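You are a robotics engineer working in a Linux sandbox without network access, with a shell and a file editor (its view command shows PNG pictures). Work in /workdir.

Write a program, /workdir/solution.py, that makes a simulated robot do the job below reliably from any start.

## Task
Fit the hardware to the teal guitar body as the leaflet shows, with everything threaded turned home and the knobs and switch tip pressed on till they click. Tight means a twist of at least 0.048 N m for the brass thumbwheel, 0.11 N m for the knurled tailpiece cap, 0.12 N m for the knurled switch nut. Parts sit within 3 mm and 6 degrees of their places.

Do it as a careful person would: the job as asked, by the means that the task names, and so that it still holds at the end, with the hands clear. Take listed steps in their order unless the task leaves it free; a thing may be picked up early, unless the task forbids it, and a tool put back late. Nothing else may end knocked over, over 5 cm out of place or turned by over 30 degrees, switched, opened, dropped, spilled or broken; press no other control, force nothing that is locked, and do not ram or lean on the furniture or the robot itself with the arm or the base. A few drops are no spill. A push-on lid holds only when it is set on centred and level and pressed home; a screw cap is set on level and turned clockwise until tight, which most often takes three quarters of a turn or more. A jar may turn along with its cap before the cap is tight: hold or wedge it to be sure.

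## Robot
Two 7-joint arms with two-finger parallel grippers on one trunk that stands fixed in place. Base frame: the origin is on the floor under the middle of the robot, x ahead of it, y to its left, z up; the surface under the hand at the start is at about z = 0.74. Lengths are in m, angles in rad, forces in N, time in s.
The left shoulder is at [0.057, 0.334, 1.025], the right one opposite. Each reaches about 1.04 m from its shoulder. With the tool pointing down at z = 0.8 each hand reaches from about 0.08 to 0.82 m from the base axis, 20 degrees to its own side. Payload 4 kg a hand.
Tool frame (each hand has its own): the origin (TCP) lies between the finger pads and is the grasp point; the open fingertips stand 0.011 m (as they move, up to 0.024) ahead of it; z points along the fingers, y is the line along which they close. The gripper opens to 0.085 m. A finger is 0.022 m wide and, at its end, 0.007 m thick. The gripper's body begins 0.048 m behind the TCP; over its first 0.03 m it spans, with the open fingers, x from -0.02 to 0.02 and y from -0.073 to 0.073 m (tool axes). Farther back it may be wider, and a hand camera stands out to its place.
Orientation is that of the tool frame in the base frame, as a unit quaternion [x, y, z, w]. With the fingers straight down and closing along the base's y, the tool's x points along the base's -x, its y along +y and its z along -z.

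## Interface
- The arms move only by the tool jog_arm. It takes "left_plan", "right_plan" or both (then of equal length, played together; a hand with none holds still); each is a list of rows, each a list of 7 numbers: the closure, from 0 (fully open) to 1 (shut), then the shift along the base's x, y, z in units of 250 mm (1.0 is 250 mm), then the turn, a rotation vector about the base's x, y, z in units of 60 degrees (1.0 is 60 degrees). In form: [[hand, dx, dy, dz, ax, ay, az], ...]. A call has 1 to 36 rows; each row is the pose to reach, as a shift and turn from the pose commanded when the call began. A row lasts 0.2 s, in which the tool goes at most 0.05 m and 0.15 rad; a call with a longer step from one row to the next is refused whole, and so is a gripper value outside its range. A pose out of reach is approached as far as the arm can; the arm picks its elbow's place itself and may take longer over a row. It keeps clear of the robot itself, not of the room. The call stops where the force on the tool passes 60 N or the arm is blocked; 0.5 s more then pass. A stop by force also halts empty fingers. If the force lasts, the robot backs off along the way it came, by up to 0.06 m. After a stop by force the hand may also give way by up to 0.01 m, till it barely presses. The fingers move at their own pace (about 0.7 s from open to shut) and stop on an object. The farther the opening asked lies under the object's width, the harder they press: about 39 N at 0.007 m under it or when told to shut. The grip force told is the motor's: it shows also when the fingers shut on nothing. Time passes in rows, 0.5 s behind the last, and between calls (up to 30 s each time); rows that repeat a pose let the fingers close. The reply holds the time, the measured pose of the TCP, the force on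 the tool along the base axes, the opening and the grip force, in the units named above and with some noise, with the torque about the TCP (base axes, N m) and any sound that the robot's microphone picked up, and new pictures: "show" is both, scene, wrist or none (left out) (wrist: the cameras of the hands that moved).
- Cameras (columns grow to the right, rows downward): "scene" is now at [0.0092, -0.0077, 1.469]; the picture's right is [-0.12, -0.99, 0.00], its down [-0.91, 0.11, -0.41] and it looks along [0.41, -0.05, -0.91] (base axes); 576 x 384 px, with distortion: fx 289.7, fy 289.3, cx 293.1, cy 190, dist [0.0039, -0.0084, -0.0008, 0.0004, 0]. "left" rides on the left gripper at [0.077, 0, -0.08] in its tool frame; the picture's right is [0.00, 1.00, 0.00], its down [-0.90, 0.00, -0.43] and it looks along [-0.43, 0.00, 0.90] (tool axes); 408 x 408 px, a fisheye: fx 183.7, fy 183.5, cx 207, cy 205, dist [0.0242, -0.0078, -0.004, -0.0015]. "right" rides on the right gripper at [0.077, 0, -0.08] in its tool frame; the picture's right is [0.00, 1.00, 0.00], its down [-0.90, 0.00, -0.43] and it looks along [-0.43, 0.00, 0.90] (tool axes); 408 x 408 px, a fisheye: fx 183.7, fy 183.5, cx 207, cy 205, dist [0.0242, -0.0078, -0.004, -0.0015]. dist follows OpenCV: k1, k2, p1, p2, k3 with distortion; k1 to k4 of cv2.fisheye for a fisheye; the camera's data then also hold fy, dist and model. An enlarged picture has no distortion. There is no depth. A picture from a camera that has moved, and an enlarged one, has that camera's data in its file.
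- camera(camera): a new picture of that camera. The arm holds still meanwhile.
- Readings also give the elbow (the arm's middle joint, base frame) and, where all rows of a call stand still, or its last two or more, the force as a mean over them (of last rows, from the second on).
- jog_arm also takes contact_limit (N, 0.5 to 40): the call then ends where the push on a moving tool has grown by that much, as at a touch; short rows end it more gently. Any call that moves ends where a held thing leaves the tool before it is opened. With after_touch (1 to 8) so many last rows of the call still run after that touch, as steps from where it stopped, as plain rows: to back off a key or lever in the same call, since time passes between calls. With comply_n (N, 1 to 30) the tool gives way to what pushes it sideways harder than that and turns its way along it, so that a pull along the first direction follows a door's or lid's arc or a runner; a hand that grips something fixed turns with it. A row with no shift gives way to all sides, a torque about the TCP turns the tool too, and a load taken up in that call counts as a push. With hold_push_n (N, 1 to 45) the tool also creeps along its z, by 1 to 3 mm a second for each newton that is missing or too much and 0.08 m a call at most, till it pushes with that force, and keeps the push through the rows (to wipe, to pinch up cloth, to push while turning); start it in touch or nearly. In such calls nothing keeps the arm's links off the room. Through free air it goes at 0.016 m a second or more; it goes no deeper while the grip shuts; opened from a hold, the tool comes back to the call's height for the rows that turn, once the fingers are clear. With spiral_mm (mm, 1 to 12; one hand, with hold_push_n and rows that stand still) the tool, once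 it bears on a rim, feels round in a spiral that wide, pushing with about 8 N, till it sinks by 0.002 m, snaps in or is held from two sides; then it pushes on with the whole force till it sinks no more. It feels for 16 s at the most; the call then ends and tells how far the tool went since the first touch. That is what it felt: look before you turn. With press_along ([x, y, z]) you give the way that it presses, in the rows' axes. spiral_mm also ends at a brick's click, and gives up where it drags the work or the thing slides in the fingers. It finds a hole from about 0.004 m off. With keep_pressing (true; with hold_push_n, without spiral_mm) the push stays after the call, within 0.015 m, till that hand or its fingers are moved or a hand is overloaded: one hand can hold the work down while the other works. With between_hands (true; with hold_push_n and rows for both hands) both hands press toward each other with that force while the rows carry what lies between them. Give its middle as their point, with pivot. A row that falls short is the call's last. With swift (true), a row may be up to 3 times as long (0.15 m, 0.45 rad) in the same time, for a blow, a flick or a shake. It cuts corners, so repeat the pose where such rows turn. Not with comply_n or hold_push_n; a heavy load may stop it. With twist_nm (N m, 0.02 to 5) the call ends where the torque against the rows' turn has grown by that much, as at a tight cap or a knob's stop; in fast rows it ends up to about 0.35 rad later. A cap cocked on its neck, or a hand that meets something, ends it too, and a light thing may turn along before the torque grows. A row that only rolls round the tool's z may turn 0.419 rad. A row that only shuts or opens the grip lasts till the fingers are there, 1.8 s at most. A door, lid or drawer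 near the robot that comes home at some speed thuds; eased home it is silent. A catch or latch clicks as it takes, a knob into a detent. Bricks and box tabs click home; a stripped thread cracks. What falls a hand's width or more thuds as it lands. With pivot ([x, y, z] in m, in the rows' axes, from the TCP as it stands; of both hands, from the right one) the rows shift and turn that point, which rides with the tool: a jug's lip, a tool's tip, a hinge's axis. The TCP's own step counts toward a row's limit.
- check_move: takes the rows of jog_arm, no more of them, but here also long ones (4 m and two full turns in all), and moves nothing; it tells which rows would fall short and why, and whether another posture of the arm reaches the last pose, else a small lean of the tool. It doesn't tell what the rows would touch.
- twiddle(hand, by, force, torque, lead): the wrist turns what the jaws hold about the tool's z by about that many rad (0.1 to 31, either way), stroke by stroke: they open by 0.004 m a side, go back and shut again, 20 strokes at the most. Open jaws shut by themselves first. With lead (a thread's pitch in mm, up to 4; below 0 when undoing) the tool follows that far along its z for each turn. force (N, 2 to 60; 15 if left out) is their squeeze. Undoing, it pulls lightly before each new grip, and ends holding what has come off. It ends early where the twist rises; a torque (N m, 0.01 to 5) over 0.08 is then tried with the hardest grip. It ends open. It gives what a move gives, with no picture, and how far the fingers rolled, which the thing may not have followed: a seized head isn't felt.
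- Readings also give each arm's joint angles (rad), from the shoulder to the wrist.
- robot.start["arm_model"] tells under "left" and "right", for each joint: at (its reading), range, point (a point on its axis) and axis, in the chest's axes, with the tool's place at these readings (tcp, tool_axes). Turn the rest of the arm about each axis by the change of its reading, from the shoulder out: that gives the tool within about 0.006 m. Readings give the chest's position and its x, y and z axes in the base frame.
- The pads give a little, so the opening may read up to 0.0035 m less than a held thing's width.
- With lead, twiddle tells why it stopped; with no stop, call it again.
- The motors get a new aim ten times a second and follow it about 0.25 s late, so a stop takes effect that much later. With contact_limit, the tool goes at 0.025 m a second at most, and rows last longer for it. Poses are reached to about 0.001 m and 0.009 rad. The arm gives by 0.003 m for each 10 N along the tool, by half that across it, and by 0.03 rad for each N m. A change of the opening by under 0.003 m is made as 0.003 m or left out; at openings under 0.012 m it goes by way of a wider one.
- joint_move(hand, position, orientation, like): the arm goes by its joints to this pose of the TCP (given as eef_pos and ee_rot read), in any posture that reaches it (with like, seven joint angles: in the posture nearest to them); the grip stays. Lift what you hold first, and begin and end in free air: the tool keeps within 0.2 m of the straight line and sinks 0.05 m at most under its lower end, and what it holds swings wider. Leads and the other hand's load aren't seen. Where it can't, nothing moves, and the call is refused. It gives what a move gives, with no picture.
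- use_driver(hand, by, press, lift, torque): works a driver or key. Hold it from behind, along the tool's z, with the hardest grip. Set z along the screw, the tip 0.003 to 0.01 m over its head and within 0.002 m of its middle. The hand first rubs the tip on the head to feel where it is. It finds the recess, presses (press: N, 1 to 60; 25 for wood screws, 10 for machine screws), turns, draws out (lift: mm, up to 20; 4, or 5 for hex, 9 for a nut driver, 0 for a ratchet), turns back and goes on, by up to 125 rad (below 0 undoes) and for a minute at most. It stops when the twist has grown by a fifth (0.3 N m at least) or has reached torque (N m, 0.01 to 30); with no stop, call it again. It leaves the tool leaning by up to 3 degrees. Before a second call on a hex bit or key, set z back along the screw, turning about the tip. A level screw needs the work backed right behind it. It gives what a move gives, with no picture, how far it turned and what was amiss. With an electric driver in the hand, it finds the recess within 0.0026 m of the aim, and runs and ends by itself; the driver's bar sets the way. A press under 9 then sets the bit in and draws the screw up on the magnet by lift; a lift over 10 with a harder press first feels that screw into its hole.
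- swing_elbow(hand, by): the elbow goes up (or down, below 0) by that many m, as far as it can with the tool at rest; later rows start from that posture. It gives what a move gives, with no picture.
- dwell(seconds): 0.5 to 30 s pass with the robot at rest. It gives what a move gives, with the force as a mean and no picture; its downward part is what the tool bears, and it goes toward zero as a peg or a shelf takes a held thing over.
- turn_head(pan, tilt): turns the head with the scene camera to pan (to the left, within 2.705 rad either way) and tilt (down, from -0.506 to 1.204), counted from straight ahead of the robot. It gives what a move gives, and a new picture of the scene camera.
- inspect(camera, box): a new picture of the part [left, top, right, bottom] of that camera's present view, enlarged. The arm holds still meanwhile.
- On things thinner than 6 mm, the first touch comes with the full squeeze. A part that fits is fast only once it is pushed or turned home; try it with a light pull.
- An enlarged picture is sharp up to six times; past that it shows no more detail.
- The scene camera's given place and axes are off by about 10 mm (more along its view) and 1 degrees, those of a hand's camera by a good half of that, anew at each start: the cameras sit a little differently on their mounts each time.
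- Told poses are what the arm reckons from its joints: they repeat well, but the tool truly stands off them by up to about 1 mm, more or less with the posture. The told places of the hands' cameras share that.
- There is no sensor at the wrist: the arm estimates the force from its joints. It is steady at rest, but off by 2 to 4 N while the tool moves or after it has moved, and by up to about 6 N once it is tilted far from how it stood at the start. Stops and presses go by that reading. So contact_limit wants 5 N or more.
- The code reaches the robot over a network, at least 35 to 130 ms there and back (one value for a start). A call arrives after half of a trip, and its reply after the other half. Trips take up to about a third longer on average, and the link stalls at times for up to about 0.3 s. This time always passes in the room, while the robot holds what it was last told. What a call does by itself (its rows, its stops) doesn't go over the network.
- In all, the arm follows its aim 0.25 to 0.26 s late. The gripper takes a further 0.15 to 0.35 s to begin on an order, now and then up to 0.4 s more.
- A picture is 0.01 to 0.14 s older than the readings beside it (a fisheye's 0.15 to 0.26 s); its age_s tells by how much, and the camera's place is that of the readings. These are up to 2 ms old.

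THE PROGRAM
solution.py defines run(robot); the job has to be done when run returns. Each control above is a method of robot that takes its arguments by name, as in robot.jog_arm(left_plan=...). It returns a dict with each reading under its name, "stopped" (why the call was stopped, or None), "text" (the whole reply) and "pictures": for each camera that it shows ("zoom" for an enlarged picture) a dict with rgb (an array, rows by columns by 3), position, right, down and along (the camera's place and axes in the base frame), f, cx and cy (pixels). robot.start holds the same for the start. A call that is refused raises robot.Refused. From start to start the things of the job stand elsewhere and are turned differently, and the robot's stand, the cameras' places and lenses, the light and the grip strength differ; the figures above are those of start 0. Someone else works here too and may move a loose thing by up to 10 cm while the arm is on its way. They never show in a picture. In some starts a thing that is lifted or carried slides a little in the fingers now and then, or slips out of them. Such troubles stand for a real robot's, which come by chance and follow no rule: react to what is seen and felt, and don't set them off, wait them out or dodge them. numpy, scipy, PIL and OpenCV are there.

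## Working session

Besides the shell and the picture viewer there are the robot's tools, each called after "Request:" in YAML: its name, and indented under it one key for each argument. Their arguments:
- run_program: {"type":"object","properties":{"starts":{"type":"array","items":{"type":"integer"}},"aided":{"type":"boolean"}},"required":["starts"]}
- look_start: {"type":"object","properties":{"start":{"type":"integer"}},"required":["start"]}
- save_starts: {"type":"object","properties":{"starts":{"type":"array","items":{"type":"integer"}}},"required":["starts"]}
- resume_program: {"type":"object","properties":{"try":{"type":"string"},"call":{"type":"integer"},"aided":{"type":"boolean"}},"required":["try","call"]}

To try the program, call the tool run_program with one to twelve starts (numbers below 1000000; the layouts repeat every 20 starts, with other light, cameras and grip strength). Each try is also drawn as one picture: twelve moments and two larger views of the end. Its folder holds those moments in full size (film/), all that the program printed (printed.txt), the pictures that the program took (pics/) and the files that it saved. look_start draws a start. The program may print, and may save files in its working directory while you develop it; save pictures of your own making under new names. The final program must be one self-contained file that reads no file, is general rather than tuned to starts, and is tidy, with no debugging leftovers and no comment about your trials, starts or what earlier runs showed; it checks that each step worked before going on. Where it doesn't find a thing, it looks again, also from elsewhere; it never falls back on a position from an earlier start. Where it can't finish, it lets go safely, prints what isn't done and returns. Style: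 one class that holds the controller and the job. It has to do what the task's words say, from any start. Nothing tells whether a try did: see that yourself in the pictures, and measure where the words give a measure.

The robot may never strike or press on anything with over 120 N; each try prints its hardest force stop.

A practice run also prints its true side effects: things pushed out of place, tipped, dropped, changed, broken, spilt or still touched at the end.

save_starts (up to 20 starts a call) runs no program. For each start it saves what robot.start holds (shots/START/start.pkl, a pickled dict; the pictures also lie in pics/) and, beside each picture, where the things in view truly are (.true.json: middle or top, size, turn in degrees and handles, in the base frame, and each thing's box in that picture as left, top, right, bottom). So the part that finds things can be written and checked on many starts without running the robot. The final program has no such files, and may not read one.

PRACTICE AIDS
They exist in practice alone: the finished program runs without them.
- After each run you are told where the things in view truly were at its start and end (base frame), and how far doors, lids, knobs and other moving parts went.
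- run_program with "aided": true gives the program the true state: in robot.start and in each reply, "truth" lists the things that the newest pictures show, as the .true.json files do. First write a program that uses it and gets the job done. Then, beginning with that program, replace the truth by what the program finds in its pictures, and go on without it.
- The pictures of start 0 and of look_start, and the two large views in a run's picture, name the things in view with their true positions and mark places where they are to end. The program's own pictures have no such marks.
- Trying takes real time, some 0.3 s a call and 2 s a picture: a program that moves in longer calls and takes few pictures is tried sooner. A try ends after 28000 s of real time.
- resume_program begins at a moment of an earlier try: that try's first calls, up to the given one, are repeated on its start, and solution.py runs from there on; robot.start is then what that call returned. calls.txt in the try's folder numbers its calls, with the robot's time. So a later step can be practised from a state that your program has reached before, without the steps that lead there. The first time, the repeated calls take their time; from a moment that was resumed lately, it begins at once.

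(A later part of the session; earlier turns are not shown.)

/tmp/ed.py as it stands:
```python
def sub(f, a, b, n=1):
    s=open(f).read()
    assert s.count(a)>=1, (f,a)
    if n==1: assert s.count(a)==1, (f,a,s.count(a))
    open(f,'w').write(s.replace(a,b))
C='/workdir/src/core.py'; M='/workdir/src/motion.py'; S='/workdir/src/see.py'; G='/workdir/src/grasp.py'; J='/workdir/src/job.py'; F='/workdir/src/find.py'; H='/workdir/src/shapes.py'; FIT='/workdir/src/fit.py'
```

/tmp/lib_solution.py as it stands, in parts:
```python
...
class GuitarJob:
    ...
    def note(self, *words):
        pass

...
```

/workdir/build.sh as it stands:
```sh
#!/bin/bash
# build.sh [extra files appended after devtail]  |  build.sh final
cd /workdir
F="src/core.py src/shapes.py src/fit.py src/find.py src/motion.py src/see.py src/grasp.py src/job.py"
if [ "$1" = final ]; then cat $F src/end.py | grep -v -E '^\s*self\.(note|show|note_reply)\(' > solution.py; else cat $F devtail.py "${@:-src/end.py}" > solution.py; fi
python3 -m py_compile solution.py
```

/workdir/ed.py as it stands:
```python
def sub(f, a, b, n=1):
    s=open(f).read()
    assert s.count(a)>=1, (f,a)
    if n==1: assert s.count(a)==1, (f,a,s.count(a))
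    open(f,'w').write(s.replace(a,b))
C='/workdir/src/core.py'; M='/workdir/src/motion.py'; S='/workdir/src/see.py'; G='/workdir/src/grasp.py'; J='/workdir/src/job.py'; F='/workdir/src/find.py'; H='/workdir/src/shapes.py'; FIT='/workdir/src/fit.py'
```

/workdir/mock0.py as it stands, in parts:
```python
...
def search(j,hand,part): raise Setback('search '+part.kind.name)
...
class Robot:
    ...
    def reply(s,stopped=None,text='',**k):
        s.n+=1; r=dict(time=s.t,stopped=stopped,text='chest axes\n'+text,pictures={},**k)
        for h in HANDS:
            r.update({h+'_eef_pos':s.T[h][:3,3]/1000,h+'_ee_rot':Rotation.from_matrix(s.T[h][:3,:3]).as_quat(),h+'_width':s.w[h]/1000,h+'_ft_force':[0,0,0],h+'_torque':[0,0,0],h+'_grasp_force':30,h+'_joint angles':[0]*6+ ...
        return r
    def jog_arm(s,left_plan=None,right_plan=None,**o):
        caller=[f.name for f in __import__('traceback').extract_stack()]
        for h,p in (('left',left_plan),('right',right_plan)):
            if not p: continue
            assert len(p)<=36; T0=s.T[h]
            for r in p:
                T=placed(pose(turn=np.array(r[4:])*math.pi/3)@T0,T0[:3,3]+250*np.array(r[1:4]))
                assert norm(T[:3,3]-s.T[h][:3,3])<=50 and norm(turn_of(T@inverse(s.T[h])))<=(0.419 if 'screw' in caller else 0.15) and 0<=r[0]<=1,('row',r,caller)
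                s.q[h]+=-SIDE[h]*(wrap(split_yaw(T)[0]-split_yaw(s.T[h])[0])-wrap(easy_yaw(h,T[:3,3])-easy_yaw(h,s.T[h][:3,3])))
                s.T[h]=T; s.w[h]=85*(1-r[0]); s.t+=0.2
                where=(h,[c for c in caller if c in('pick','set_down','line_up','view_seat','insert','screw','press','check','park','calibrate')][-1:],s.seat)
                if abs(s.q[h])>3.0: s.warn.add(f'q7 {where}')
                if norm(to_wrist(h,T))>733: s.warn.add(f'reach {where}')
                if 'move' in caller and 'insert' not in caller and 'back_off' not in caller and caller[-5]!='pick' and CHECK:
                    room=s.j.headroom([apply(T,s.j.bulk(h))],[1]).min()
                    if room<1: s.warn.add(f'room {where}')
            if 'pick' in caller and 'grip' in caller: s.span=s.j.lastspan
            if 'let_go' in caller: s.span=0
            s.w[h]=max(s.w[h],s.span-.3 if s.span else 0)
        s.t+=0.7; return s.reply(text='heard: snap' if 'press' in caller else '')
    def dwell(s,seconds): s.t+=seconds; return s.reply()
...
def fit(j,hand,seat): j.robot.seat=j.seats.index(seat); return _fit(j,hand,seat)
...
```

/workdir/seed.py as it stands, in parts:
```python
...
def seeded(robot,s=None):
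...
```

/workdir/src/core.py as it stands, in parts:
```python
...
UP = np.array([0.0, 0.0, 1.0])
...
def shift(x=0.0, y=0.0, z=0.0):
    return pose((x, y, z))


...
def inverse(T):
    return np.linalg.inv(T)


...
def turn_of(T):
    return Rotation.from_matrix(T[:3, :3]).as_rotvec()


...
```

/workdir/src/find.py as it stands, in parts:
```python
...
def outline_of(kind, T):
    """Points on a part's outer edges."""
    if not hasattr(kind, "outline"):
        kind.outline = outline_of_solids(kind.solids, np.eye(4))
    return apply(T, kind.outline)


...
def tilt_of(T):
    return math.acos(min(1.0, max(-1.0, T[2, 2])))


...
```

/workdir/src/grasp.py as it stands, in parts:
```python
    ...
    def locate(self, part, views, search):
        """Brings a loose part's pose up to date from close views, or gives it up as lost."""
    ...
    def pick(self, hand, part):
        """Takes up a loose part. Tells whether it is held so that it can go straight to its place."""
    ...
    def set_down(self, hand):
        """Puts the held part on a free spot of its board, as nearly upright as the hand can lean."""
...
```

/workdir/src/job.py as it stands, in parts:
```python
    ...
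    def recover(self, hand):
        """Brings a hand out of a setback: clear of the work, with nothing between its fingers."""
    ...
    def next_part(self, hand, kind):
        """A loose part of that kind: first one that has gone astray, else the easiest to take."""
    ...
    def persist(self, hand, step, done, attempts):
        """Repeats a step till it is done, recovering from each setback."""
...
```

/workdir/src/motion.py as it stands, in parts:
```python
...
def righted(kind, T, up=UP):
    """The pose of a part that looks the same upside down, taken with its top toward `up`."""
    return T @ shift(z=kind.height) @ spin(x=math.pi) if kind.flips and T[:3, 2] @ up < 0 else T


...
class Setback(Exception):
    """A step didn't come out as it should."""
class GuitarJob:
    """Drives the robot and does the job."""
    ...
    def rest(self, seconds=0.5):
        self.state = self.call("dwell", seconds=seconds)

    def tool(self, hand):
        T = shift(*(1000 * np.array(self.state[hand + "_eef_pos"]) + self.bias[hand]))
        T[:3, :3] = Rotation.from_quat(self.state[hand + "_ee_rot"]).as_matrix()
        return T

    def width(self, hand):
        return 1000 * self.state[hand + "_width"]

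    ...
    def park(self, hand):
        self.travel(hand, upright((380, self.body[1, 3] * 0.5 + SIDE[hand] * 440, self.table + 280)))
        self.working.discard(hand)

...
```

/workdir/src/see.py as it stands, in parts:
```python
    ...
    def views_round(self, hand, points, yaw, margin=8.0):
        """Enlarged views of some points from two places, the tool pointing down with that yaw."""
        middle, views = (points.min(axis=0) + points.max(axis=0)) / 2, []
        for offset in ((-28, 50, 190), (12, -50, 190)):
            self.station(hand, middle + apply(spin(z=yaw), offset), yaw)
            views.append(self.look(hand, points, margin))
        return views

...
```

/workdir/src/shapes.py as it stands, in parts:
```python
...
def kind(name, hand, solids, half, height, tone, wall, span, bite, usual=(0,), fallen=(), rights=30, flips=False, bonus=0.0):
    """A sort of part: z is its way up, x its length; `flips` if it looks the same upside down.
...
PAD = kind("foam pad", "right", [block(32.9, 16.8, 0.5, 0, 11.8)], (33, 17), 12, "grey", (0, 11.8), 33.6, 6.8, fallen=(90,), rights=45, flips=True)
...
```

```bash
cd /workdir && cat > /tmp/e.py <<'EOF'
exec(open('/workdir/ed.py').read())
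sub('/workdir/mock0.py',"        s.t+=0.7; return s.reply(text=","""            if 'feel' in caller and ('insert' in caller or 'press' in caller):
                s.T[h]=shift(z=4.5 if 'press' in caller or s.seat in (6,7,14) else 2)@s.T[h]; s.t+=.7; return s.reply('contact')
        s.t+=0.7; return s.reply(text=""")
EOF
python3 /tmp/e.py; (time python3 mock0.py -c 2 & python3 mock0.py -c 7; wait)
cat > exp8.py <<'EOF'
# (item, drop fraction or None)
PLANS={0:[(0,None),(1,0.5),(2,0.5),(4,0.6)],1:[(0,None),(1,None),(3,0.8),(5,0.2)],2:[(19,None),(6,0.7),(10,0.5)],3:[(0,0.9),(19,0.5),(13,0.5)],
       5:[('flip',6),(19,None)],6:[(13,None),('flip',14),(19,0.9)],10:[(8,0.6),(10,0.9),(15,0.5)],11:[(6,0.3),(7,0.95),(9,0.7)],12:[(12,0.4),(17,0.8),(19,None)],
       13:[(14,0.6),(19,0.2),(0,None)],14:[(12,0.9),(16,0.95),(8,0.2)],17:[(0,0.2),(2,0.9),(4,0.95),(13,0.9)]}
DROP=[None]
_carry=GuitarJob.carry; _jog=GuitarJob.jog; _grip=GuitarJob.grip
def carry(j,hand,goal):
    if DROP[0] is None: return _carry(j,hand,goal)
    frac,DROP[0]=DROP[0],None
    def jog(j,hand,poses,closures=None,**o):
        GuitarJob.jog=_jog
        n=max(int(len(poses)*frac),4); part=j.held[hand]; wide=1-(part.span+8)/85
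        j.note('INJECT DROP',frac,n,len(poses))
        _jog(j,hand,poses[:n],[j.closure[hand]]*(n-3)+[wide]*3) if False else j.robot.jog_arm(**{hand+'_plan':[[c,*((T[:3,3]-j.aim[hand][:3,3])/250),*(turn_of(T@inverse(j.aim[hand]))*3/math.pi)] for T,c in zip(poses[:n],[j.closure[hand]]*(n-3)+[wide]*3)]})
        j.rest(1.0); j.aim[hand]=j.tool(hand); _jog(j,hand,[j.aim[hand]])
        raise Setback('injected drop')
    GuitarJob.jog=jog
    return _carry(j,hand,goal)
GuitarJob.carry=carry
def grip(j,hand,width):
    pad=width==0 and j.current is PAD
    _grip(j,hand,21.6 if pad and j.s in (1,13) else width)
    if pad:
        W=[(round(j.width(hand),1),j.state[hand+'_grasp_force'])]
        for _ in range(4): j.rest(0.5); W.append((round(j.width(hand),1),j.state[hand+'_grasp_force']))
        j.note('PAD GRIP',W)
GuitarJob.grip=grip
def run(robot):
    j=seeded(robot); j.park('right'); j.park('left')
    for item,arg in PLANS[j.s]:
        if item=='flip':
            seat=j.seats[arg]; h=seat.kind.hand; j.current=seat.kind; j.note('===== flip',arg)
            p=j.next_part(h,seat.kind); p.pose=p.last_pose=righted(p.kind,p.pose,-UP); p.sided=True
            def step():
                if p.pose is None: j.search(h,p)
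                j.pick(h,p); j.set_down(h); j.locate(p,j.views_round(h,outline_of(p.kind,p.pose),0,14),9)
            j.note('FLIPPED',j.persist(h,step,lambda:tilt_of(p.pose)<0.1,5)); p.sided=False
            item,arg=arg,None
        seat=j.seats[item]; h=seat.kind.hand; j.current=seat.kind; DROP[0]=arg
        j.note('=====',seat.kind.name,item,arg)
        ok=j.persist(h,lambda:j.fit(h,seat),lambda:seat.done,7)
        print(seat.kind.name,ok)
        if not ok: j.persist(h,lambda:j.recover(h),lambda:True,1)
    for hand in sorted(j.working): j.park(hand)
EOF
./build.sh /tmp/seed.py exp8.py
```

```text
Setback: there was no room for the fingers at the tailpiece cap.
All parts are fitted.
START 2 calls 697 pics 148 sim 990 cpu 72 plan 2.7 ["room ('left', ['pick'], 11)", "room ('right', ['pick'], 19)"]
Setback: there was no room for the fingers at the tailpiece cap.
All parts are fitted.
START 7 calls 697 pics 148 sim 992 cpu 75 plan 2.2 ["room ('left', ['pick'], 11)"]
real	1m12.148s
user	1m10.609s
sys	0m1.049s
```

Request:
run_program:
  starts: [0,1,2,3,5,6,10,11,12,13,14,17]

```text
start 0: the program ran to its end; ended at 313 s after 228 calls; force stops 0; side effects: none; picture: runs/019_start0/film.png
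truly, at the start (base frame, m): teal guitar body middle [0.465, -0.015, 0.774], turned -90.0 degrees; grey foam pad middle [0.405, -0.308, 0.754], turned 0.0 degrees; silver neck pickup middle [0.486, -0.323, 0.762], turned 0.0 degrees; cream pickup ring middle [0.61, -0.304, 0.752], turned 163.0 degrees; grey foam pad middle [0.386, -0.475, 0.751], turned 126.0 degrees; black bridge pickup middle [0.483, -0.492, 0.754], turned 99.0 degrees; cream pickup ring middle [0.589, -0.452, 0.752], turned -140.0 degrees; saddle bridge middle [0.505, 0.36, 0.754], turned 0.0 degrees; tailpiece bar middle [0.607, 0.379, 0.755], turned 92.0 degrees; round jack plate middle [0.599, 0.271, 0.761], turned 66.0 degrees; cream switch washer middle [0.335, -0.29, 0.756], turned 180.0 degrees; brass thumbwheel middle [0.43, 0.405, 0.757], turned 180.0 degrees; knurled tailpiece cap middle [0.488, 0.234, 0.755], turned -131.0 degrees; brass thumbwheel middle [0.43, 0.355, 0.757], turned 180.0 degrees; knurled tailpiece cap middle [0.474, 0.301, 0.755], turned -26.0 degrees; black volume knob middle [0.556, 0.439, 0.753], turned -9.0 degrees
truly, at the end (base frame, m): teal guitar body middle [0.465, -0.015, 0.774], turned -90.0 degrees; grey foam pad middle [0.465, 0.015, 0.764], turned -90.0 degrees; silver neck pickup middle [0.486, -0.323, 0.762], turned 1.0 degrees; cream pickup ring middle [0.466, 0.015, 0.788], turned 90.0 degrees; grey foam pad middle [0.466, -0.071, 0.764], turned 90.0 degrees; black bridge pickup middle [0.465, 0.015, 0.784], turned 90.0 degrees; cream pickup ring middle [0.589, -0.452, 0.752], turned -140.0 degrees; saddle bridge middle [0.505, 0.36, 0.754], turned 0.0 degrees; tailpiece bar middle [0.607, 0.379, 0.755], turned 92.0 degrees; round jack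 plate middle [0.599, 0.271, 0.761], turned 66.0 degrees; cream switch washer middle [0.335, -0.29, 0.756], turned 180.0 degrees; brass thumbwheel middle [0.43, 0.405, 0.757], turned 180.0 degrees; knurled tailpiece cap middle [0.488, 0.234, 0.755], turned -131.0 degrees; brass thumbwheel middle [0.43, 0.355, 0.757], turned 180.0 degrees; knurled tailpiece cap middle [0.474, 0.301, 0.755], turned -26.0 degrees; black volume knob middle [0.556, 0.439, 0.753], turned -9.0 degrees
foam pad True
Setback: injected drop.
foam pad True
Setback: injected drop.
black pickup True
Setback: injected drop.
pickup ring True

start 1: the program ran to its end; ended at 308 s after 230 calls; force stops 0; side effects: none; picture: runs/019_start1/film.png
truly, at the start (base frame, m): teal guitar body middle [0.465, 0.142, 0.774], turned -89.0 degrees; grey foam pad middle [0.405, -0.158, 0.754], turned 0.0 degrees; silver neck pickup middle [0.49, -0.158, 0.762], turned 0.0 degrees; cream pickup ring middle [0.578, -0.155, 0.752], turned 0.0 degrees; grey foam pad middle [0.343, -0.309, 0.754], turned 110.0 degrees; black bridge pickup middle [0.49, -0.262, 0.762], turned 0.0 degrees; cream pickup ring middle [0.577, -0.279, 0.752], turned 35.0 degrees; saddle bridge middle [0.505, 0.51, 0.754], turned 0.0 degrees; tailpiece bar middle [0.607, 0.487, 0.755], turned 177.0 degrees; round jack plate middle [0.683, 0.432, 0.753], turned 134.0 degrees; cream switch washer middle [0.335, -0.14, 0.756], turned -180.0 degrees; brass thumbwheel middle [0.43, 0.555, 0.757], turned 180.0 degrees; knurled tailpiece cap middle [0.405, 0.447, 0.755], turned -144.0 degrees; brass thumbwheel middle [0.43, 0.505, 0.757], turned -180.0 degrees; knurled tailpiece cap middle [0.48, 0.438, 0.755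], turned 177.0 degrees; black volume knob middle [0.396, 0.577, 0.756], turned -2.0 degrees
truly, at the end (base frame, m): teal guitar body middle [0.465, 0.142, 0.774], turned -89.0 degrees; grey foam pad middle [0.466, 0.173, 0.764], turned -92.0 degrees; silver neck pickup middle [0.467, 0.087, 0.784], turned -88.0 degrees; cream pickup ring middle [0.578, -0.154, 0.752], turned 0.0 degrees; black bridge pickup middle [0.49, -0.262, 0.762], turned 0.0 degrees; cream pickup ring middle [0.468, 0.088, 0.788], turned 91.0 degrees; saddle bridge middle [0.505, 0.51, 0.754], turned 0.0 degrees; tailpiece bar middle [0.607, 0.487, 0.755], turned 177.0 degrees; round jack plate middle [0.683, 0.432, 0.753], turned 134.0 degrees; cream switch washer middle [0.335, -0.14, 0.756], turned -180.0 degrees; brass thumbwheel middle [0.43, 0.555, 0.757], turned 180.0 degrees; knurled tailpiece cap middle [0.405, 0.447, 0.755], turned -144.0 degrees; brass thumbwheel middle [0.43, 0.505, 0.757], turned -180.0 degrees; knurled tailpiece cap middle [0.48, 0.438, 0.755], turned 177.0 degrees; black volume knob middle [0.396, 0.577, 0.756], turned -2.0 degrees; black volume knob middle [0.556, 0.48, 0.756], turned 72.0 degrees
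foam pad True
foam pad True
Setback: injected drop.
silver pickup True
Setback: injected drop.
Setback: the pickup ring slipped out of the fingers.
pickup ring True

start 2: the program ran to its end; ended at 765 s after 514 calls; force stops 0; side effects: none; picture: runs/019_start2/film.png
truly, at the start (base frame, m): teal guitar body middle [0.515, -0.015, 0.774], turned -90.0 degrees; grey foam pad middle [0.456, -0.309, 0.754], turned 2.0 degrees; silver neck pickup middle [0.541, -0.271, 0.762], turned 87.0 degrees; cream pickup ring middle [0.659, -0.312, 0.752], turned 170.0 degrees; grey foam pad middle [0.427, -0.407, 0.754], turned 166.0 degrees; black bridge pickup middle [0.58, -0.502, 0.754], turned 13.0 degrees; cream pickup ring middle [0.682, -0.459, 0.75], turned -87.0 degrees; saddle bridge middle [0.551, 0.359, 0.754], turned -3.0 degrees; tailpiece bar middle [0.637, 0.409, 0.755], turned -30.0 degrees; round jack plate middle [0.617, 0.254, 0.761], turned 65.0 degrees; cream switch washer middle [0.386, -0.294, 0.756], turned -178.0 degrees; brass thumbwheel middle [0.479, 0.408, 0.757], turned 177.0 degrees; knurled tailpiece cap middle [0.499, 0.306, 0.755], turned 132.0 degrees; brass thumbwheel middle [0.476, 0.358, 0.757], turned 177.0 degrees; knurled tailpiece cap middle [0.494, 0.225, 0.748], turned 176.0 degrees; black volume knob middle [0.428, 0.428, 0.756], turned -43.0 degrees
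truly, at the end (base frame, m): teal guitar body middle [0.514, -0.028, 0.774], turned -90.0 degrees; grey foam pad middle [0.455, -0.308, 0.754], turned 2.0 degrees; silver neck pickup middle [0.541, -0.271, 0.762], turned 87.0 degrees; cream pickup ring middle [0.659, -0.312, 0.752], turned 170.0 degrees; grey foam pad middle [0.427, -0.407, 0.754], turned 166.0 degrees; black bridge pickup middle [0.58, -0.502, 0.754], turned 13.0 degrees; cream pickup ring middle [0.682, -0.459, 0.75], turned -87.0 degrees; saddle bridge middle [0.551, 0.359, 0.754], turned -3.0 degrees; tailpiece bar middle [0.637, 0.409, 0.755], turned -30.0 degrees; round jack plate middle [0.617, 0.254, 0.761], turned 64.0 degrees; cream switch washer middle [0.386, -0.294, 0.756], turned -178.0 degrees; brass thumbwheel middle [0.522, 0.22, 0.742], turned 169.0 degrees; knurled tailpiece cap middle [0.499, 0.306, 0.755], turned 132.0 degrees; brass thumbwheel middle [0.476, 0.358, 0.757], turned 177.0 degrees; knurled tailpiece cap middle [0.441, 0.275, 0.755], turned 28.0 degrees; black volume knob middle [0.428, 0.428, 0.756], turned -43.0 degrees
switch tip True
Setback: injected drop.
Setback: there was no room for the fingers at the thumbwheel.
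Setback: the tailpiece cap slipped out of the fingers.
Setback: the fingers met something above the thumbwheel.
Setback: the fingers met something above the thumbwheel.
Setback: the fingers met something above the thumbwheel.
Setback: the fingers met something above the thumbwheel.
thumbwheel False
Setback: the tailpiece cap wasn't found.
Setback: the fingers missed the tailpiece cap.
Setback: injected drop.
Setback: the tailpiece cap didn't go on.
Setback: the tailpiece cap didn't go on.
Setback: the tailpiece cap didn't go on.
tailpiece cap False

start 3: the program ran to its end; ended at 608 s after 428 calls; force stops 0; side effects: none; picture: runs/019_start3/film.png
truly, at the start (base frame, m): teal guitar body middle [0.504, 0.088, 0.774], turned -90.0 degrees; grey foam pad middle [0.455, -0.208, 0.754], turned 0.0 degrees; silver neck pickup middle [0.515, -0.191, 0.762], turned 166.0 degrees; cream pickup ring middle [0.608, -0.227, 0.752], turned -5.0 degrees; grey foam pad middle [0.422, -0.352, 0.754], turned -70.0 degrees; black bridge pickup middle [0.54, -0.411, 0.754], turned 178.0 degrees; cream pickup ring middle [0.649, -0.367, 0.749], turned 104.0 degrees; saddle bridge middle [0.564, 0.487, 0.754], turned -170.0 degrees; tailpiece bar middle [0.653, 0.422, 0.755], turned 154.0 degrees; round jack plate middle [0.59, 0.365, 0.761], turned 180.0 degrees; cream switch washer middle [0.385, -0.19, 0.756], turned 180.0 degrees; brass thumbwheel middle [0.48, 0.505, 0.757], turned 180.0 degrees; knurled tailpiece cap middle [0.455, 0.392, 0.755], turned -14.0 degrees; brass thumbwheel middle [0.48, 0.455, 0.757], turned 180.0 degrees; knurled tailpiece cap middle [0.54, 0.375, 0.755], turned 166.0 degrees; black volume knob middle [0.409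, 0.538, 0.753], turned 38.0 degrees
truly, at the end (base frame, m): teal guitar body middle [0.504, 0.088, 0.774], turned -90.0 degrees; grey foam pad middle [0.454, -0.208, 0.754], turned 0.0 degrees; silver neck pickup middle [0.514, -0.191, 0.762], turned 166.0 degrees; cream pickup ring middle [0.607, -0.227, 0.752], turned -5.0 degrees; grey foam pad middle [0.504, 0.118, 0.764], turned -90.0 degrees; black bridge pickup middle [0.54, -0.411, 0.754], turned 178.0 degrees; cream pickup ring middle [0.649, -0.367, 0.749], turned 105.0 degrees; saddle bridge middle [0.564, 0.487, 0.754], turned -170.0 degrees; tailpiece bar middle [0.653, 0.422, 0.755], turned 154.0 degrees; round jack plate middle [0.59, 0.365, 0.761], turned 180.0 degrees; cream switch washer middle [0.396, -0.124, 0.741], turned -169.0 degrees; brass thumbwheel middle [0.48, 0.505, 0.757], turned 180.0 degrees; knurled tailpiece cap middle [0.455, 0.392, 0.755], turned -14.0 degrees; brass thumbwheel middle [0.48, 0.455, 0.757], turned 180.0 degrees; knurled tailpiece cap middle [0.54, 0.375, 0.755], turned 166.0 degrees; black volume knob middle [0.409, 0.538, 0.753], turned 38.0 degrees
Setback: injected drop.
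foam pad True
Setback: injected drop.
Setback: the switch tip isn't where it was expected.
Setback: the switch tip isn't where it was expected.
switch tip False
Setback: injected drop.
Setback: the fingers missed the switch washer.
Setback: the fingers missed the switch washer.
Setback: the fingers missed the switch washer.
Setback: the fingers missed the switch washer.
Setback: the fingers missed the switch washer.
Setback: the fingers missed the switch washer.
switch washer False

start 5: the program ran to its end; ended at 334 s after 213 calls; force stops 0; side effects: none; picture: runs/019_start5/film.png
truly, at the start (base frame, m): teal guitar body middle [0.569, -0.014, 0.774], turned -88.0 degrees; grey foam pad middle [0.503, -0.281, 0.754], turned -109.0 degrees; silver neck pickup middle [0.59, -0.308, 0.762], turned 0.0 degrees; cream pickup ring middle [0.678, -0.305, 0.752], turned 0.0 degrees; grey foam pad middle [0.448, -0.469, 0.752], turned 125.0 degrees; black bridge pickup middle [0.595, -0.493, 0.758], turned -167.0 degrees; cream pickup ring middle [0.678, -0.415, 0.752], turned 0.0 degrees; saddle bridge middle [0.617, 0.434, 0.754], turned -40.0 degrees; tailpiece bar middle [0.711, 0.341, 0.755], turned 5.0 degrees; round jack plate middle [0.712, 0.248, 0.761], turned -77.0 degrees; cream switch washer middle [0.435, -0.29, 0.756], turned -180.0 degrees; brass thumbwheel middle [0.53, 0.405, 0.757], turned 180.0 degrees; knurled tailpiece cap middle [0.577, 0.308, 0.755], turned -8.0 degrees; brass thumbwheel middle [0.53, 0.355, 0.757], turned -180.0 degrees; knurled tailpiece cap middle [0.568, 0.263, 0.755], turned -144.0 degrees; black volume knob middle [0.623, 0.362, 0.756], turned -2.0 degrees
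truly, at the end (base frame, m): teal guitar body middle [0.569, -0.014, 0.774], turned -88.0 degrees; grey foam pad middle [0.503, -0.281, 0.754], turned -109.0 degrees; silver neck pickup middle [0.59, -0.308, 0.762], turned 0.0 degrees; cream pickup ring middle [0.678, -0.305, 0.752], turned 0.0 degrees; grey foam pad middle [0.448, -0.469, 0.752], turned 125.0 degrees; black bridge pickup middle [0.595, -0.493, 0.758], turned -167.0 degrees; cream pickup ring middle [0.678, -0.415, 0.752], turned 0.0 degrees; saddle bridge middle [0.617, 0.434, 0.754], turned -40.0 degrees; tailpiece bar middle [0.711, 0.341, 0.755], turned 5.0 degrees; round jack plate middle [0.712, 0.248, 0.761], turned -77.0 degrees; cream switch washer middle [0.435, -0.29, 0.756], turned -180.0 degrees; brass thumbwheel middle [0.532, 0.419, 0.754], turned -176.0 degrees; knurled tailpiece cap middle [0.577, 0.308, 0.755], turned -8.0 degrees; brass thumbwheel middle [0.502, 0.288, 0.75], turned 156.0 degrees; knurled tailpiece cap middle [0.568, 0.263, 0.755], turned -144.0 degrees; black volume knob middle [0.623, 0.362, 0.756], turned -2.0 degrees
Setback: the thumbwheel slides over its thread and must be turned over.
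Setback: the thumbwheel isn't where it was expected.
Setback: the thumbwheel isn't where it was expected.
thumbwheel False
switch tip True

start 6: the program ran to its end; ended at 765 s after 296 calls; force stops 0; side effects: none; picture: runs/019_start6/film.png
truly, at the start (base frame, m): teal guitar body middle [0.428, 0.041, 0.774], turned -91.0 degrees; grey foam pad middle [0.416, -0.263, 0.754], turned -87.0 degrees; silver neck pickup middle [0.484, -0.259, 0.762], turned 2.0 degrees; cream pickup ring middle [0.626, -0.259, 0.751], turned 74.0 degrees; grey foam pad middle [0.379, -0.412, 0.754], turned 128.0 degrees; black bridge pickup middle [0.486, -0.351, 0.762], turned 120.0 degrees; cream pickup ring middle [0.597, -0.358, 0.752], turned -135.0 degrees; saddle bridge middle [0.505, 0.41, 0.754], turned 0.0 degrees; tailpiece bar middle [0.595, 0.375, 0.755], turned 7.0 degrees; round jack plate middle [0.678, 0.332, 0.753], turned -38.0 degrees; cream switch washer middle [0.328, -0.247, 0.756], turned -178.0 degrees; brass thumbwheel middle [0.43, 0.455, 0.757], turned 180.0 degrees; knurled tailpiece cap middle [0.456, 0.358, 0.755], turned -23.0 degrees; brass thumbwheel middle [0.43, 0.405, 0.757], turned 180.0 degrees; knurled tailpiece cap middle [0.495, 0.305, 0.755], turned 76.0 degrees; black volume knob middle [0.554, 0.46, 0.756], turned 153.0 degrees
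truly, at the end (base frame, m): teal guitar body middle [0.427, 0.04, 0.774], turned -91.0 degrees; grey foam pad middle [0.416, -0.263, 0.754], turned -87.0 degrees; silver neck pickup middle [0.484, -0.259, 0.762], turned 2.0 degrees; cream pickup ring middle [0.626, -0.259, 0.751], turned 74.0 degrees; grey foam pad middle [0.379, -0.412, 0.754], turned 128.0 degrees; black bridge pickup middle [0.486, -0.351, 0.762], turned 120.0 degrees; cream pickup ring middle [0.597, -0.358, 0.752], turned -135.0 degrees; saddle bridge middle [0.505, 0.41, 0.754], turned 0.0 degrees; tailpiece bar middle [0.595, 0.375, 0.755], turned 7.0 degrees; round jack plate middle [0.678, 0.332, 0.753], turned -38.0 degrees; cream switch washer middle [0.334, -0.018, 0.785], turned 82.0 degrees; brass thumbwheel middle [0.43, 0.455, 0.757], turned 180.0 degrees; knurled tailpiece cap middle [0.456, 0.358, 0.755], turned -23.0 degrees; brass thumbwheel middle [0.43, 0.405, 0.757], turned 180.0 degrees; knurled tailpiece cap middle [0.495, 0.305, 0.755], turned 76.0 degrees; black volume knob middle [0.554, 0.46, 0.756], turned 153.0 degrees
switch washer True
Setback: the right arm fell 196 mm short.
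Setback: the switch nut slides over its thread and must be turned over.
Setback: the switch nut isn't where it was expected.
Setback: the right arm fell 328 mm short.
Setback: the switch nut slipped out of the fingers.
Setback: the switch nut didn't come tight.
switch nut False
Setback: injected drop.
switch tip True

start 10: the program ran to its end; ended at 326 s after 204 calls; force stops 0; side effects: none; picture: runs/019_start10/film.png
truly, at the start (base frame, m): teal guitar body middle [0.459, 0.083, 0.774], turned -87.0 degrees; grey foam pad middle [0.405, -0.208, 0.754], turned 0.0 degrees; silver neck pickup middle [0.49, -0.208, 0.762], turned 0.0 degrees; cream pickup ring middle [0.578, -0.205, 0.752], turned 0.0 degrees; grey foam pad middle [0.326, -0.311, 0.754], turned -75.0 degrees; black bridge pickup middle [0.488, -0.37, 0.761], turned 27.0 degrees; cream pickup ring middle [0.588, -0.361, 0.751], turned 81.0 degrees; saddle bridge middle [0.531, 0.453, 0.754], turned 3.0 degrees; tailpiece bar middle [0.621, 0.399, 0.755], turned -49.0 degrees; round jack plate middle [0.54, 0.365, 0.761], turned -180.0 degrees; cream switch washer middle [0.335, -0.19, 0.756], turned -180.0 degrees; brass thumbwheel middle [0.43, 0.505, 0.757], turned -180.0 degrees; knurled tailpiece cap middle [0.477, 0.417, 0.755], turned -17.0 degrees; brass thumbwheel middle [0.43, 0.455, 0.757], turned 180.0 degrees; knurled tailpiece cap middle [0.479, 0.337, 0.755], turned -90.0 degrees; black volume knob middle [0.331, 0.456, 0.756], turned -110.0 degrees
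truly, at the end (base frame, m): teal guitar body middle [0.459, 0.083, 0.774], turned -87.0 degrees; grey foam pad middle [0.405, -0.208, 0.754], turned 0.0 degrees; silver neck pickup middle [0.49, -0.208, 0.762], turned 0.0 degrees; cream pickup ring middle [0.578, -0.205, 0.752], turned 0.0 degrees; grey foam pad middle [0.326, -0.311, 0.754], turned -75.0 degrees; black bridge pickup middle [0.488, -0.37, 0.761], turned 27.0 degrees; cream pickup ring middle [0.588, -0.361, 0.751], turned 81.0 degrees; saddle bridge middle [0.531, 0.453, 0.754], turned 3.0 degrees; tailpiece bar middle [0.451, 0.214, 0.794], turned -87.0 degrees; round jack plate middle [0.54, 0.365, 0.761], turned -180.0 degrees; cream switch washer middle [0.335, -0.19, 0.756], turned -180.0 degrees; brass thumbwheel middle [0.43, 0.505, 0.757], turned -180.0 degrees; knurled tailpiece cap middle [0.492, 0.216, 0.808], turned -46.0 degrees; brass thumbwheel middle [0.43, 0.455, 0.757], turned -180.0 degrees; knurled tailpiece cap middle [0.479, 0.337, 0.755], turned -90.0 degrees; black volume knob middle [0.331, 0.456, 0.756], turned -110.0 degrees
Setback: injected drop.
tailpiece True
Setback: injected drop.
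tailpiece cap True
Setback: injected drop.
amber knob True

start 11: the program ran to its end; ended at 466 s after 250 calls; force stops 0; side effects: none; picture: runs/019_start11/film.png
truly, at the start (base frame, m): teal guitar body middle [0.597, 0.083, 0.774], turned -93.0 degrees; grey foam pad middle [0.555, -0.208, 0.754], turned 0.0 degrees; silver neck pickup middle [0.619, -0.208, 0.762], turned -28.0 degrees; cream pickup ring middle [0.728, -0.205, 0.752], turned 0.0 degrees; grey foam pad middle [0.555, -0.312, 0.754], turned 0.0 degrees; black bridge pickup middle [0.613, -0.371, 0.76], turned 165.0 degrees; cream pickup ring middle [0.771, -0.32, 0.752], turned 75.0 degrees; saddle bridge middle [0.65, 0.447, 0.754], turned -90.0 degrees; tailpiece bar middle [0.741, 0.539, 0.754], turned 149.0 degrees; round jack plate middle [0.727, 0.348, 0.761], turned 128.0 degrees; cream switch washer middle [0.485, -0.19, 0.756], turned 180.0 degrees; brass thumbwheel middle [0.58, 0.505, 0.757], turned 180.0 degrees; knurled tailpiece cap middle [0.623, 0.352, 0.755], turned -155.0 degrees; brass thumbwheel middle [0.58, 0.455, 0.757], turned 180.0 degrees; knurled tailpiece cap middle [0.533, 0.423, 0.755], turned -87.0 degrees; black volume knob middle [0.624, 0.52, 0.756], turned -41.0 degrees
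truly, at the end (base frame, m): teal guitar body middle [0.597, 0.083, 0.774], turned -93.0 degrees; grey foam pad middle [0.555, -0.208, 0.754], turned 0.0 degrees; silver neck pickup middle [0.619, -0.208, 0.762], turned -28.0 degrees; cream pickup ring middle [0.728, -0.205, 0.752], turned 0.0 degrees; grey foam pad middle [0.555, -0.312, 0.754], turned 0.0 degrees; black bridge pickup middle [0.613, -0.371, 0.76], turned 165.0 degrees; cream pickup ring middle [0.771, -0.32, 0.752], turned 75.0 degrees; saddle bridge middle [0.602, 0.164, 0.798], turned -93.0 degrees; tailpiece bar middle [0.741, 0.539, 0.754], turned 149.0 degrees; round jack plate middle [0.727, 0.348, 0.761], turned 128.0 degrees; cream switch washer middle [0.485, -0.19, 0.756], turned 180.0 degrees; brass thumbwheel middle [0.565, 0.167, 0.79], turned -112.0 degrees; knurled tailpiece cap middle [0.623, 0.352, 0.755], turned -155.0 degrees; brass thumbwheel middle [0.639, 0.163, 0.79], turned 147.0 degrees; knurled tailpiece cap middle [0.533, 0.423, 0.755], turned -87.0 degrees; black volume knob middle [0.624, 0.52, 0.756], turned -41.0 degrees
Setback: injected drop.
thumbwheel True
Setback: injected drop.
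Setback: the thumbwheel isn't in its place.
Setback: the fingers missed the thumbwheel.
thumbwheel True
Setback: injected drop.
saddle bridge True

start 12: the program ran to its end; ended at 282 s after 199 calls; force stops 0; side effects: none; picture: runs/019_start12/film.png
truly, at the start (base frame, m): teal guitar body middle [0.583, 0.037, 0.774], turned -92.0 degrees; grey foam pad middle [0.545, -0.267, 0.754], turned 23.0 degrees; silver neck pickup middle [0.64, -0.258, 0.762], turned 0.0 degrees; cream pickup ring middle [0.79, -0.271, 0.75], turned -73.0 degrees; grey foam pad middle [0.521, -0.356, 0.754], turned 72.0 degrees; black bridge pickup middle [0.603, -0.456, 0.754], turned -68.0 degrees; cream pickup ring middle [0.779, -0.373, 0.751], turned 142.0 degrees; saddle bridge middle [0.655, 0.41, 0.754], turned 0.0 degrees; tailpiece bar middle [0.735, 0.455, 0.755], turned 153.0 degrees; round jack plate middle [0.846, 0.329, 0.753], turned -176.0 degrees; cream switch washer middle [0.485, -0.24, 0.756], turned 180.0 degrees; brass thumbwheel middle [0.58, 0.455, 0.757], turned 180.0 degrees; knurled tailpiece cap middle [0.606, 0.355, 0.755], turned -112.0 degrees; brass thumbwheel middle [0.58, 0.405, 0.757], turned 180.0 degrees; knurled tailpiece cap middle [0.615, 0.288, 0.755], turned 66.0 degrees; black volume knob middle [0.5, 0.458, 0.756], turned 180.0 degrees
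truly, at the end (base frame, m): teal guitar body middle [0.583, 0.037, 0.774], turned -92.0 degrees; grey foam pad middle [0.545, -0.267, 0.754], turned 23.0 degrees; silver neck pickup middle [0.64, -0.258, 0.762], turned 0.0 degrees; cream pickup ring middle [0.79, -0.271, 0.75], turned -73.0 degrees; grey foam pad middle [0.521, -0.356, 0.754], turned 72.0 degrees; black bridge pickup middle [0.603, -0.456, 0.754], turned -68.0 degrees; cream pickup ring middle [0.779, -0.373, 0.751], turned 142.0 degrees; saddle bridge middle [0.654, 0.41, 0.754], turned 2.0 degrees; tailpiece bar middle [0.735, 0.455, 0.755], turned 153.0 degrees; round jack plate middle [0.801, 0.308, 0.753], turned 152.0 degrees; cream switch washer middle [0.485, -0.24, 0.756], turned 180.0 degrees; brass thumbwheel middle [0.58, 0.455, 0.757], turned 180.0 degrees; knurled tailpiece cap middle [0.606, 0.355, 0.755], turned -112.0 degrees; brass thumbwheel middle [0.58, 0.405, 0.757], turned 180.0 degrees; knurled tailpiece cap middle [0.615, 0.288, 0.755], turned 66.0 degrees; black volume knob middle [0.5, 0.458, 0.756], turned 180.0 degrees
Setback: injected drop.
Setback: there was no room for the fingers at the jack plate.
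Setback: there was no room for the fingers at the jack plate.
Setback: there was no room for the fingers at the jack plate.
Setback: there was no room for the fingers at the jack plate.
Setback: there was no room for the fingers at the jack plate.
Setback: there was no room for the fingers at the jack plate.
jack plate False
Setback: injected drop.
black knob True
switch tip True

start 13: the program ran to its end; ended at 365 s after 181 calls; force stops 0; side effects: none; picture: runs/019_start13/film.png
truly, at the start (base frame, m): teal guitar body middle [0.57, 0.077, 0.774], turned -89.0 degrees; grey foam pad middle [0.505, -0.208, 0.754], turned 0.0 degrees; silver neck pickup middle [0.59, -0.208, 0.762], turned 0.0 degrees; cream pickup ring middle [0.739, -0.244, 0.75], turned -17.0 degrees; grey foam pad middle [0.496, -0.324, 0.754], turned 144.0 degrees; black bridge pickup middle [0.533, -0.41, 0.754], turned -120.0 degrees; cream pickup ring middle [0.731, -0.351, 0.75], turned -119.0 degrees; saddle bridge middle [0.622, 0.529, 0.754], turned -32.0 degrees; tailpiece bar middle [0.675, 0.46, 0.755], turned 0.0 degrees; round jack plate middle [0.667, 0.358, 0.761], turned -37.0 degrees; cream switch washer middle [0.435, -0.19, 0.756], turned 180.0 degrees; brass thumbwheel middle [0.53, 0.505, 0.757], turned -180.0 degrees; knurled tailpiece cap middle [0.588, 0.335, 0.755], turned 16.0 degrees; brass thumbwheel middle [0.53, 0.455, 0.757], turned 180.0 degrees; knurled tailpiece cap middle [0.498, 0.362, 0.755], turned 47.0 degrees; black volume knob middle [0.572, 0.451, 0.756], turned -178.0 degrees
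truly, at the end (base frame, m): teal guitar body middle [0.569, 0.077, 0.774], turned -89.0 degrees; grey foam pad middle [0.569, 0.107, 0.764], turned -89.0 degrees; silver neck pickup middle [0.59, -0.208, 0.762], turned 0.0 degrees; cream pickup ring middle [0.739, -0.244, 0.75], turned -17.0 degrees; grey foam pad middle [0.496, -0.324, 0.754], turned 144.0 degrees; black bridge pickup middle [0.533, -0.41, 0.754], turned -120.0 degrees; cream pickup ring middle [0.731, -0.351, 0.75], turned -119.0 degrees; saddle bridge middle [0.622, 0.529, 0.754], turned -32.0 degrees; tailpiece bar middle [0.675, 0.46, 0.755], turned 0.0 degrees; round jack plate middle [0.667, 0.358, 0.761], turned -37.0 degrees; cream switch washer middle [0.435, -0.19, 0.756], turned 180.0 degrees; brass thumbwheel middle [0.53, 0.505, 0.757], turned -180.0 degrees; knurled tailpiece cap middle [0.588, 0.335, 0.755], turned 16.0 degrees; brass thumbwheel middle [0.53, 0.455, 0.757], turned 180.0 degrees; knurled tailpiece cap middle [0.498, 0.362, 0.755], turned 47.0 degrees; black volume knob middle [0.572, 0.451, 0.756], turned -178.0 degrees
Setback: injected drop.
switch nut True
Setback: injected drop.
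switch tip True
foam pad True

start 14: the program ran to its end; ended at 365 s after 255 calls; force stops 0; side effects: none; picture: runs/019_start14/film.png
truly, at the start (base frame, m): teal guitar body middle [0.461, -0.008, 0.774], turned -90.0 degrees; grey foam pad middle [0.422, -0.288, 0.754], turned 142.0 degrees; silver neck pickup middle [0.49, -0.308, 0.762], turned 0.0 degrees; cream pickup ring middle [0.57, -0.295, 0.752], turned 33.0 degrees; grey foam pad middle [0.607, -0.469, 0.752], turned 169.0 degrees; black bridge pickup middle [0.448, -0.507, 0.754], turned -43.0 degrees; cream pickup ring middle [0.627, -0.39, 0.751], turned -91.0 degrees; saddle bridge middle [0.461, 0.409, 0.754], turned 178.0 degrees; tailpiece bar middle [0.629, 0.331, 0.754], turned -113.0 degrees; round jack plate middle [0.656, 0.25, 0.753], turned -41.0 degrees; cream switch washer middle [0.335, -0.29, 0.756], turned 180.0 degrees; brass thumbwheel middle [0.43, 0.405, 0.757], turned 180.0 degrees; knurled tailpiece cap middle [0.369, 0.277, 0.755], turned 79.0 degrees; brass thumbwheel middle [0.43, 0.355, 0.757], turned 180.0 degrees; knurled tailpiece cap middle [0.4, 0.252, 0.755], turned 5.0 degrees; black volume knob middle [0.526, 0.417, 0.756], turned 63.0 degrees
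truly, at the end (base frame, m): teal guitar body middle [0.461, -0.008, 0.774], turned -90.0 degrees; grey foam pad middle [0.422, -0.288, 0.754], turned 142.0 degrees; silver neck pickup middle [0.49, -0.308, 0.762], turned 0.0 degrees; cream pickup ring middle [0.57, -0.295, 0.752], turned 33.0 degrees; grey foam pad middle [0.607, -0.469, 0.752], turned 169.0 degrees; black bridge pickup middle [0.448, -0.507, 0.754], turned -43.0 degrees; cream pickup ring middle [0.627, -0.39, 0.751], turned -91.0 degrees; saddle bridge middle [0.461, 0.409, 0.754], turned 178.0 degrees; tailpiece bar middle [0.459, 0.122, 0.794], turned -89.0 degrees; round jack plate middle [0.388, 0.165, 0.777], turned 80.0 degrees; cream switch washer middle [0.335, -0.29, 0.756], turned 180.0 degrees; brass thumbwheel middle [0.43, 0.405, 0.757], turned 180.0 degrees; knurled tailpiece cap middle [0.369, 0.277, 0.755], turned 79.0 degrees; brass thumbwheel middle [0.43, 0.355, 0.757], turned 180.0 degrees; knurled tailpiece cap middle [0.4, 0.252, 0.755], turned 5.0 degrees; black volume knob middle [0.526, 0.417, 0.756], turned 63.0 degrees
Setback: injected drop.
jack plate True
Setback: injected drop.
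Setback: the amber knob isn't in its place.
amber knob True
Setback: injected drop.
tailpiece True

start 17: the program ran to its end; ended at 527 s after 400 calls; force stops 0; side effects: none; picture: runs/019_start17/film.png
truly, at the start (base frame, m): teal guitar body middle [0.515, 0.035, 0.774], turned -90.0 degrees; grey foam pad middle [0.455, -0.258, 0.754], turned 0.0 degrees; silver neck pickup middle [0.54, -0.258, 0.762], turned 0.0 degrees; cream pickup ring middle [0.628, -0.255, 0.752], turned 0.0 degrees; grey foam pad middle [0.402, -0.391, 0.754], turned -20.0 degrees; black bridge pickup middle [0.49, -0.459, 0.754], turned -92.0 degrees; cream pickup ring middle [0.654, -0.411, 0.751], turned 61.0 degrees; saddle bridge middle [0.536, 0.399, 0.754], turned 24.0 degrees; tailpiece bar middle [0.662, 0.408, 0.755], turned -87.0 degrees; round jack plate middle [0.598, 0.291, 0.761], turned 129.0 degrees; cream switch washer middle [0.385, -0.24, 0.756], turned 180.0 degrees; brass thumbwheel middle [0.48, 0.455, 0.757], turned 180.0 degrees; knurled tailpiece cap middle [0.476, 0.308, 0.755], turned 44.0 degrees; brass thumbwheel middle [0.48, 0.405, 0.757], turned 180.0 degrees; knurled tailpiece cap middle [0.551, 0.321, 0.755], turned -95.0 degrees; black volume knob middle [0.534, 0.468, 0.756], turned -7.0 degrees
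truly, at the end (base frame, m): teal guitar body middle [0.515, 0.035, 0.774], turned -90.0 degrees; grey foam pad middle [0.455, -0.258, 0.754], turned 0.0 degrees; silver neck pickup middle [0.54, -0.258, 0.762], turned 0.0 degrees; cream pickup ring middle [0.516, 0.066, 0.788], turned -90.0 degrees; grey foam pad middle [0.516, 0.065, 0.764], turned -91.0 degrees; black bridge pickup middle [0.516, 0.065, 0.784], turned -90.0 degrees; cream pickup ring middle [0.654, -0.411, 0.751], turned 61.0 degrees; saddle bridge middle [0.536, 0.399, 0.754], turned 24.0 degrees; tailpiece bar middle [0.662, 0.408, 0.755], turned -87.0 degrees; round jack plate middle [0.598, 0.291, 0.761], turned 129.0 degrees; cream switch washer middle [0.404, -0.086, 0.785], turned -160.0 degrees; brass thumbwheel middle [0.48, 0.455, 0.757], turned 180.0 degrees; knurled tailpiece cap middle [0.476, 0.308, 0.755], turned 44.0 degrees; brass thumbwheel middle [0.48, 0.405, 0.757], turned 180.0 degrees; knurled tailpiece cap middle [0.551, 0.321, 0.755], turned -95.0 degrees; black volume knob middle [0.534, 0.468, 0.756], turned -7.0 degrees
Setback: injected drop.
foam pad True
Setback: injected drop.
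black pickup True
Setback: injected drop.
pickup ring True
Setback: injected drop.
Setback: the fingers missed the switch washer.
Setback: the fingers missed the switch washer.
Setback: the fingers missed the switch washer.
Setback: the fingers missed the switch washer.
Setback: the fingers missed the switch washer.
Setback: the fingers missed the switch washer.
switch washer False
```

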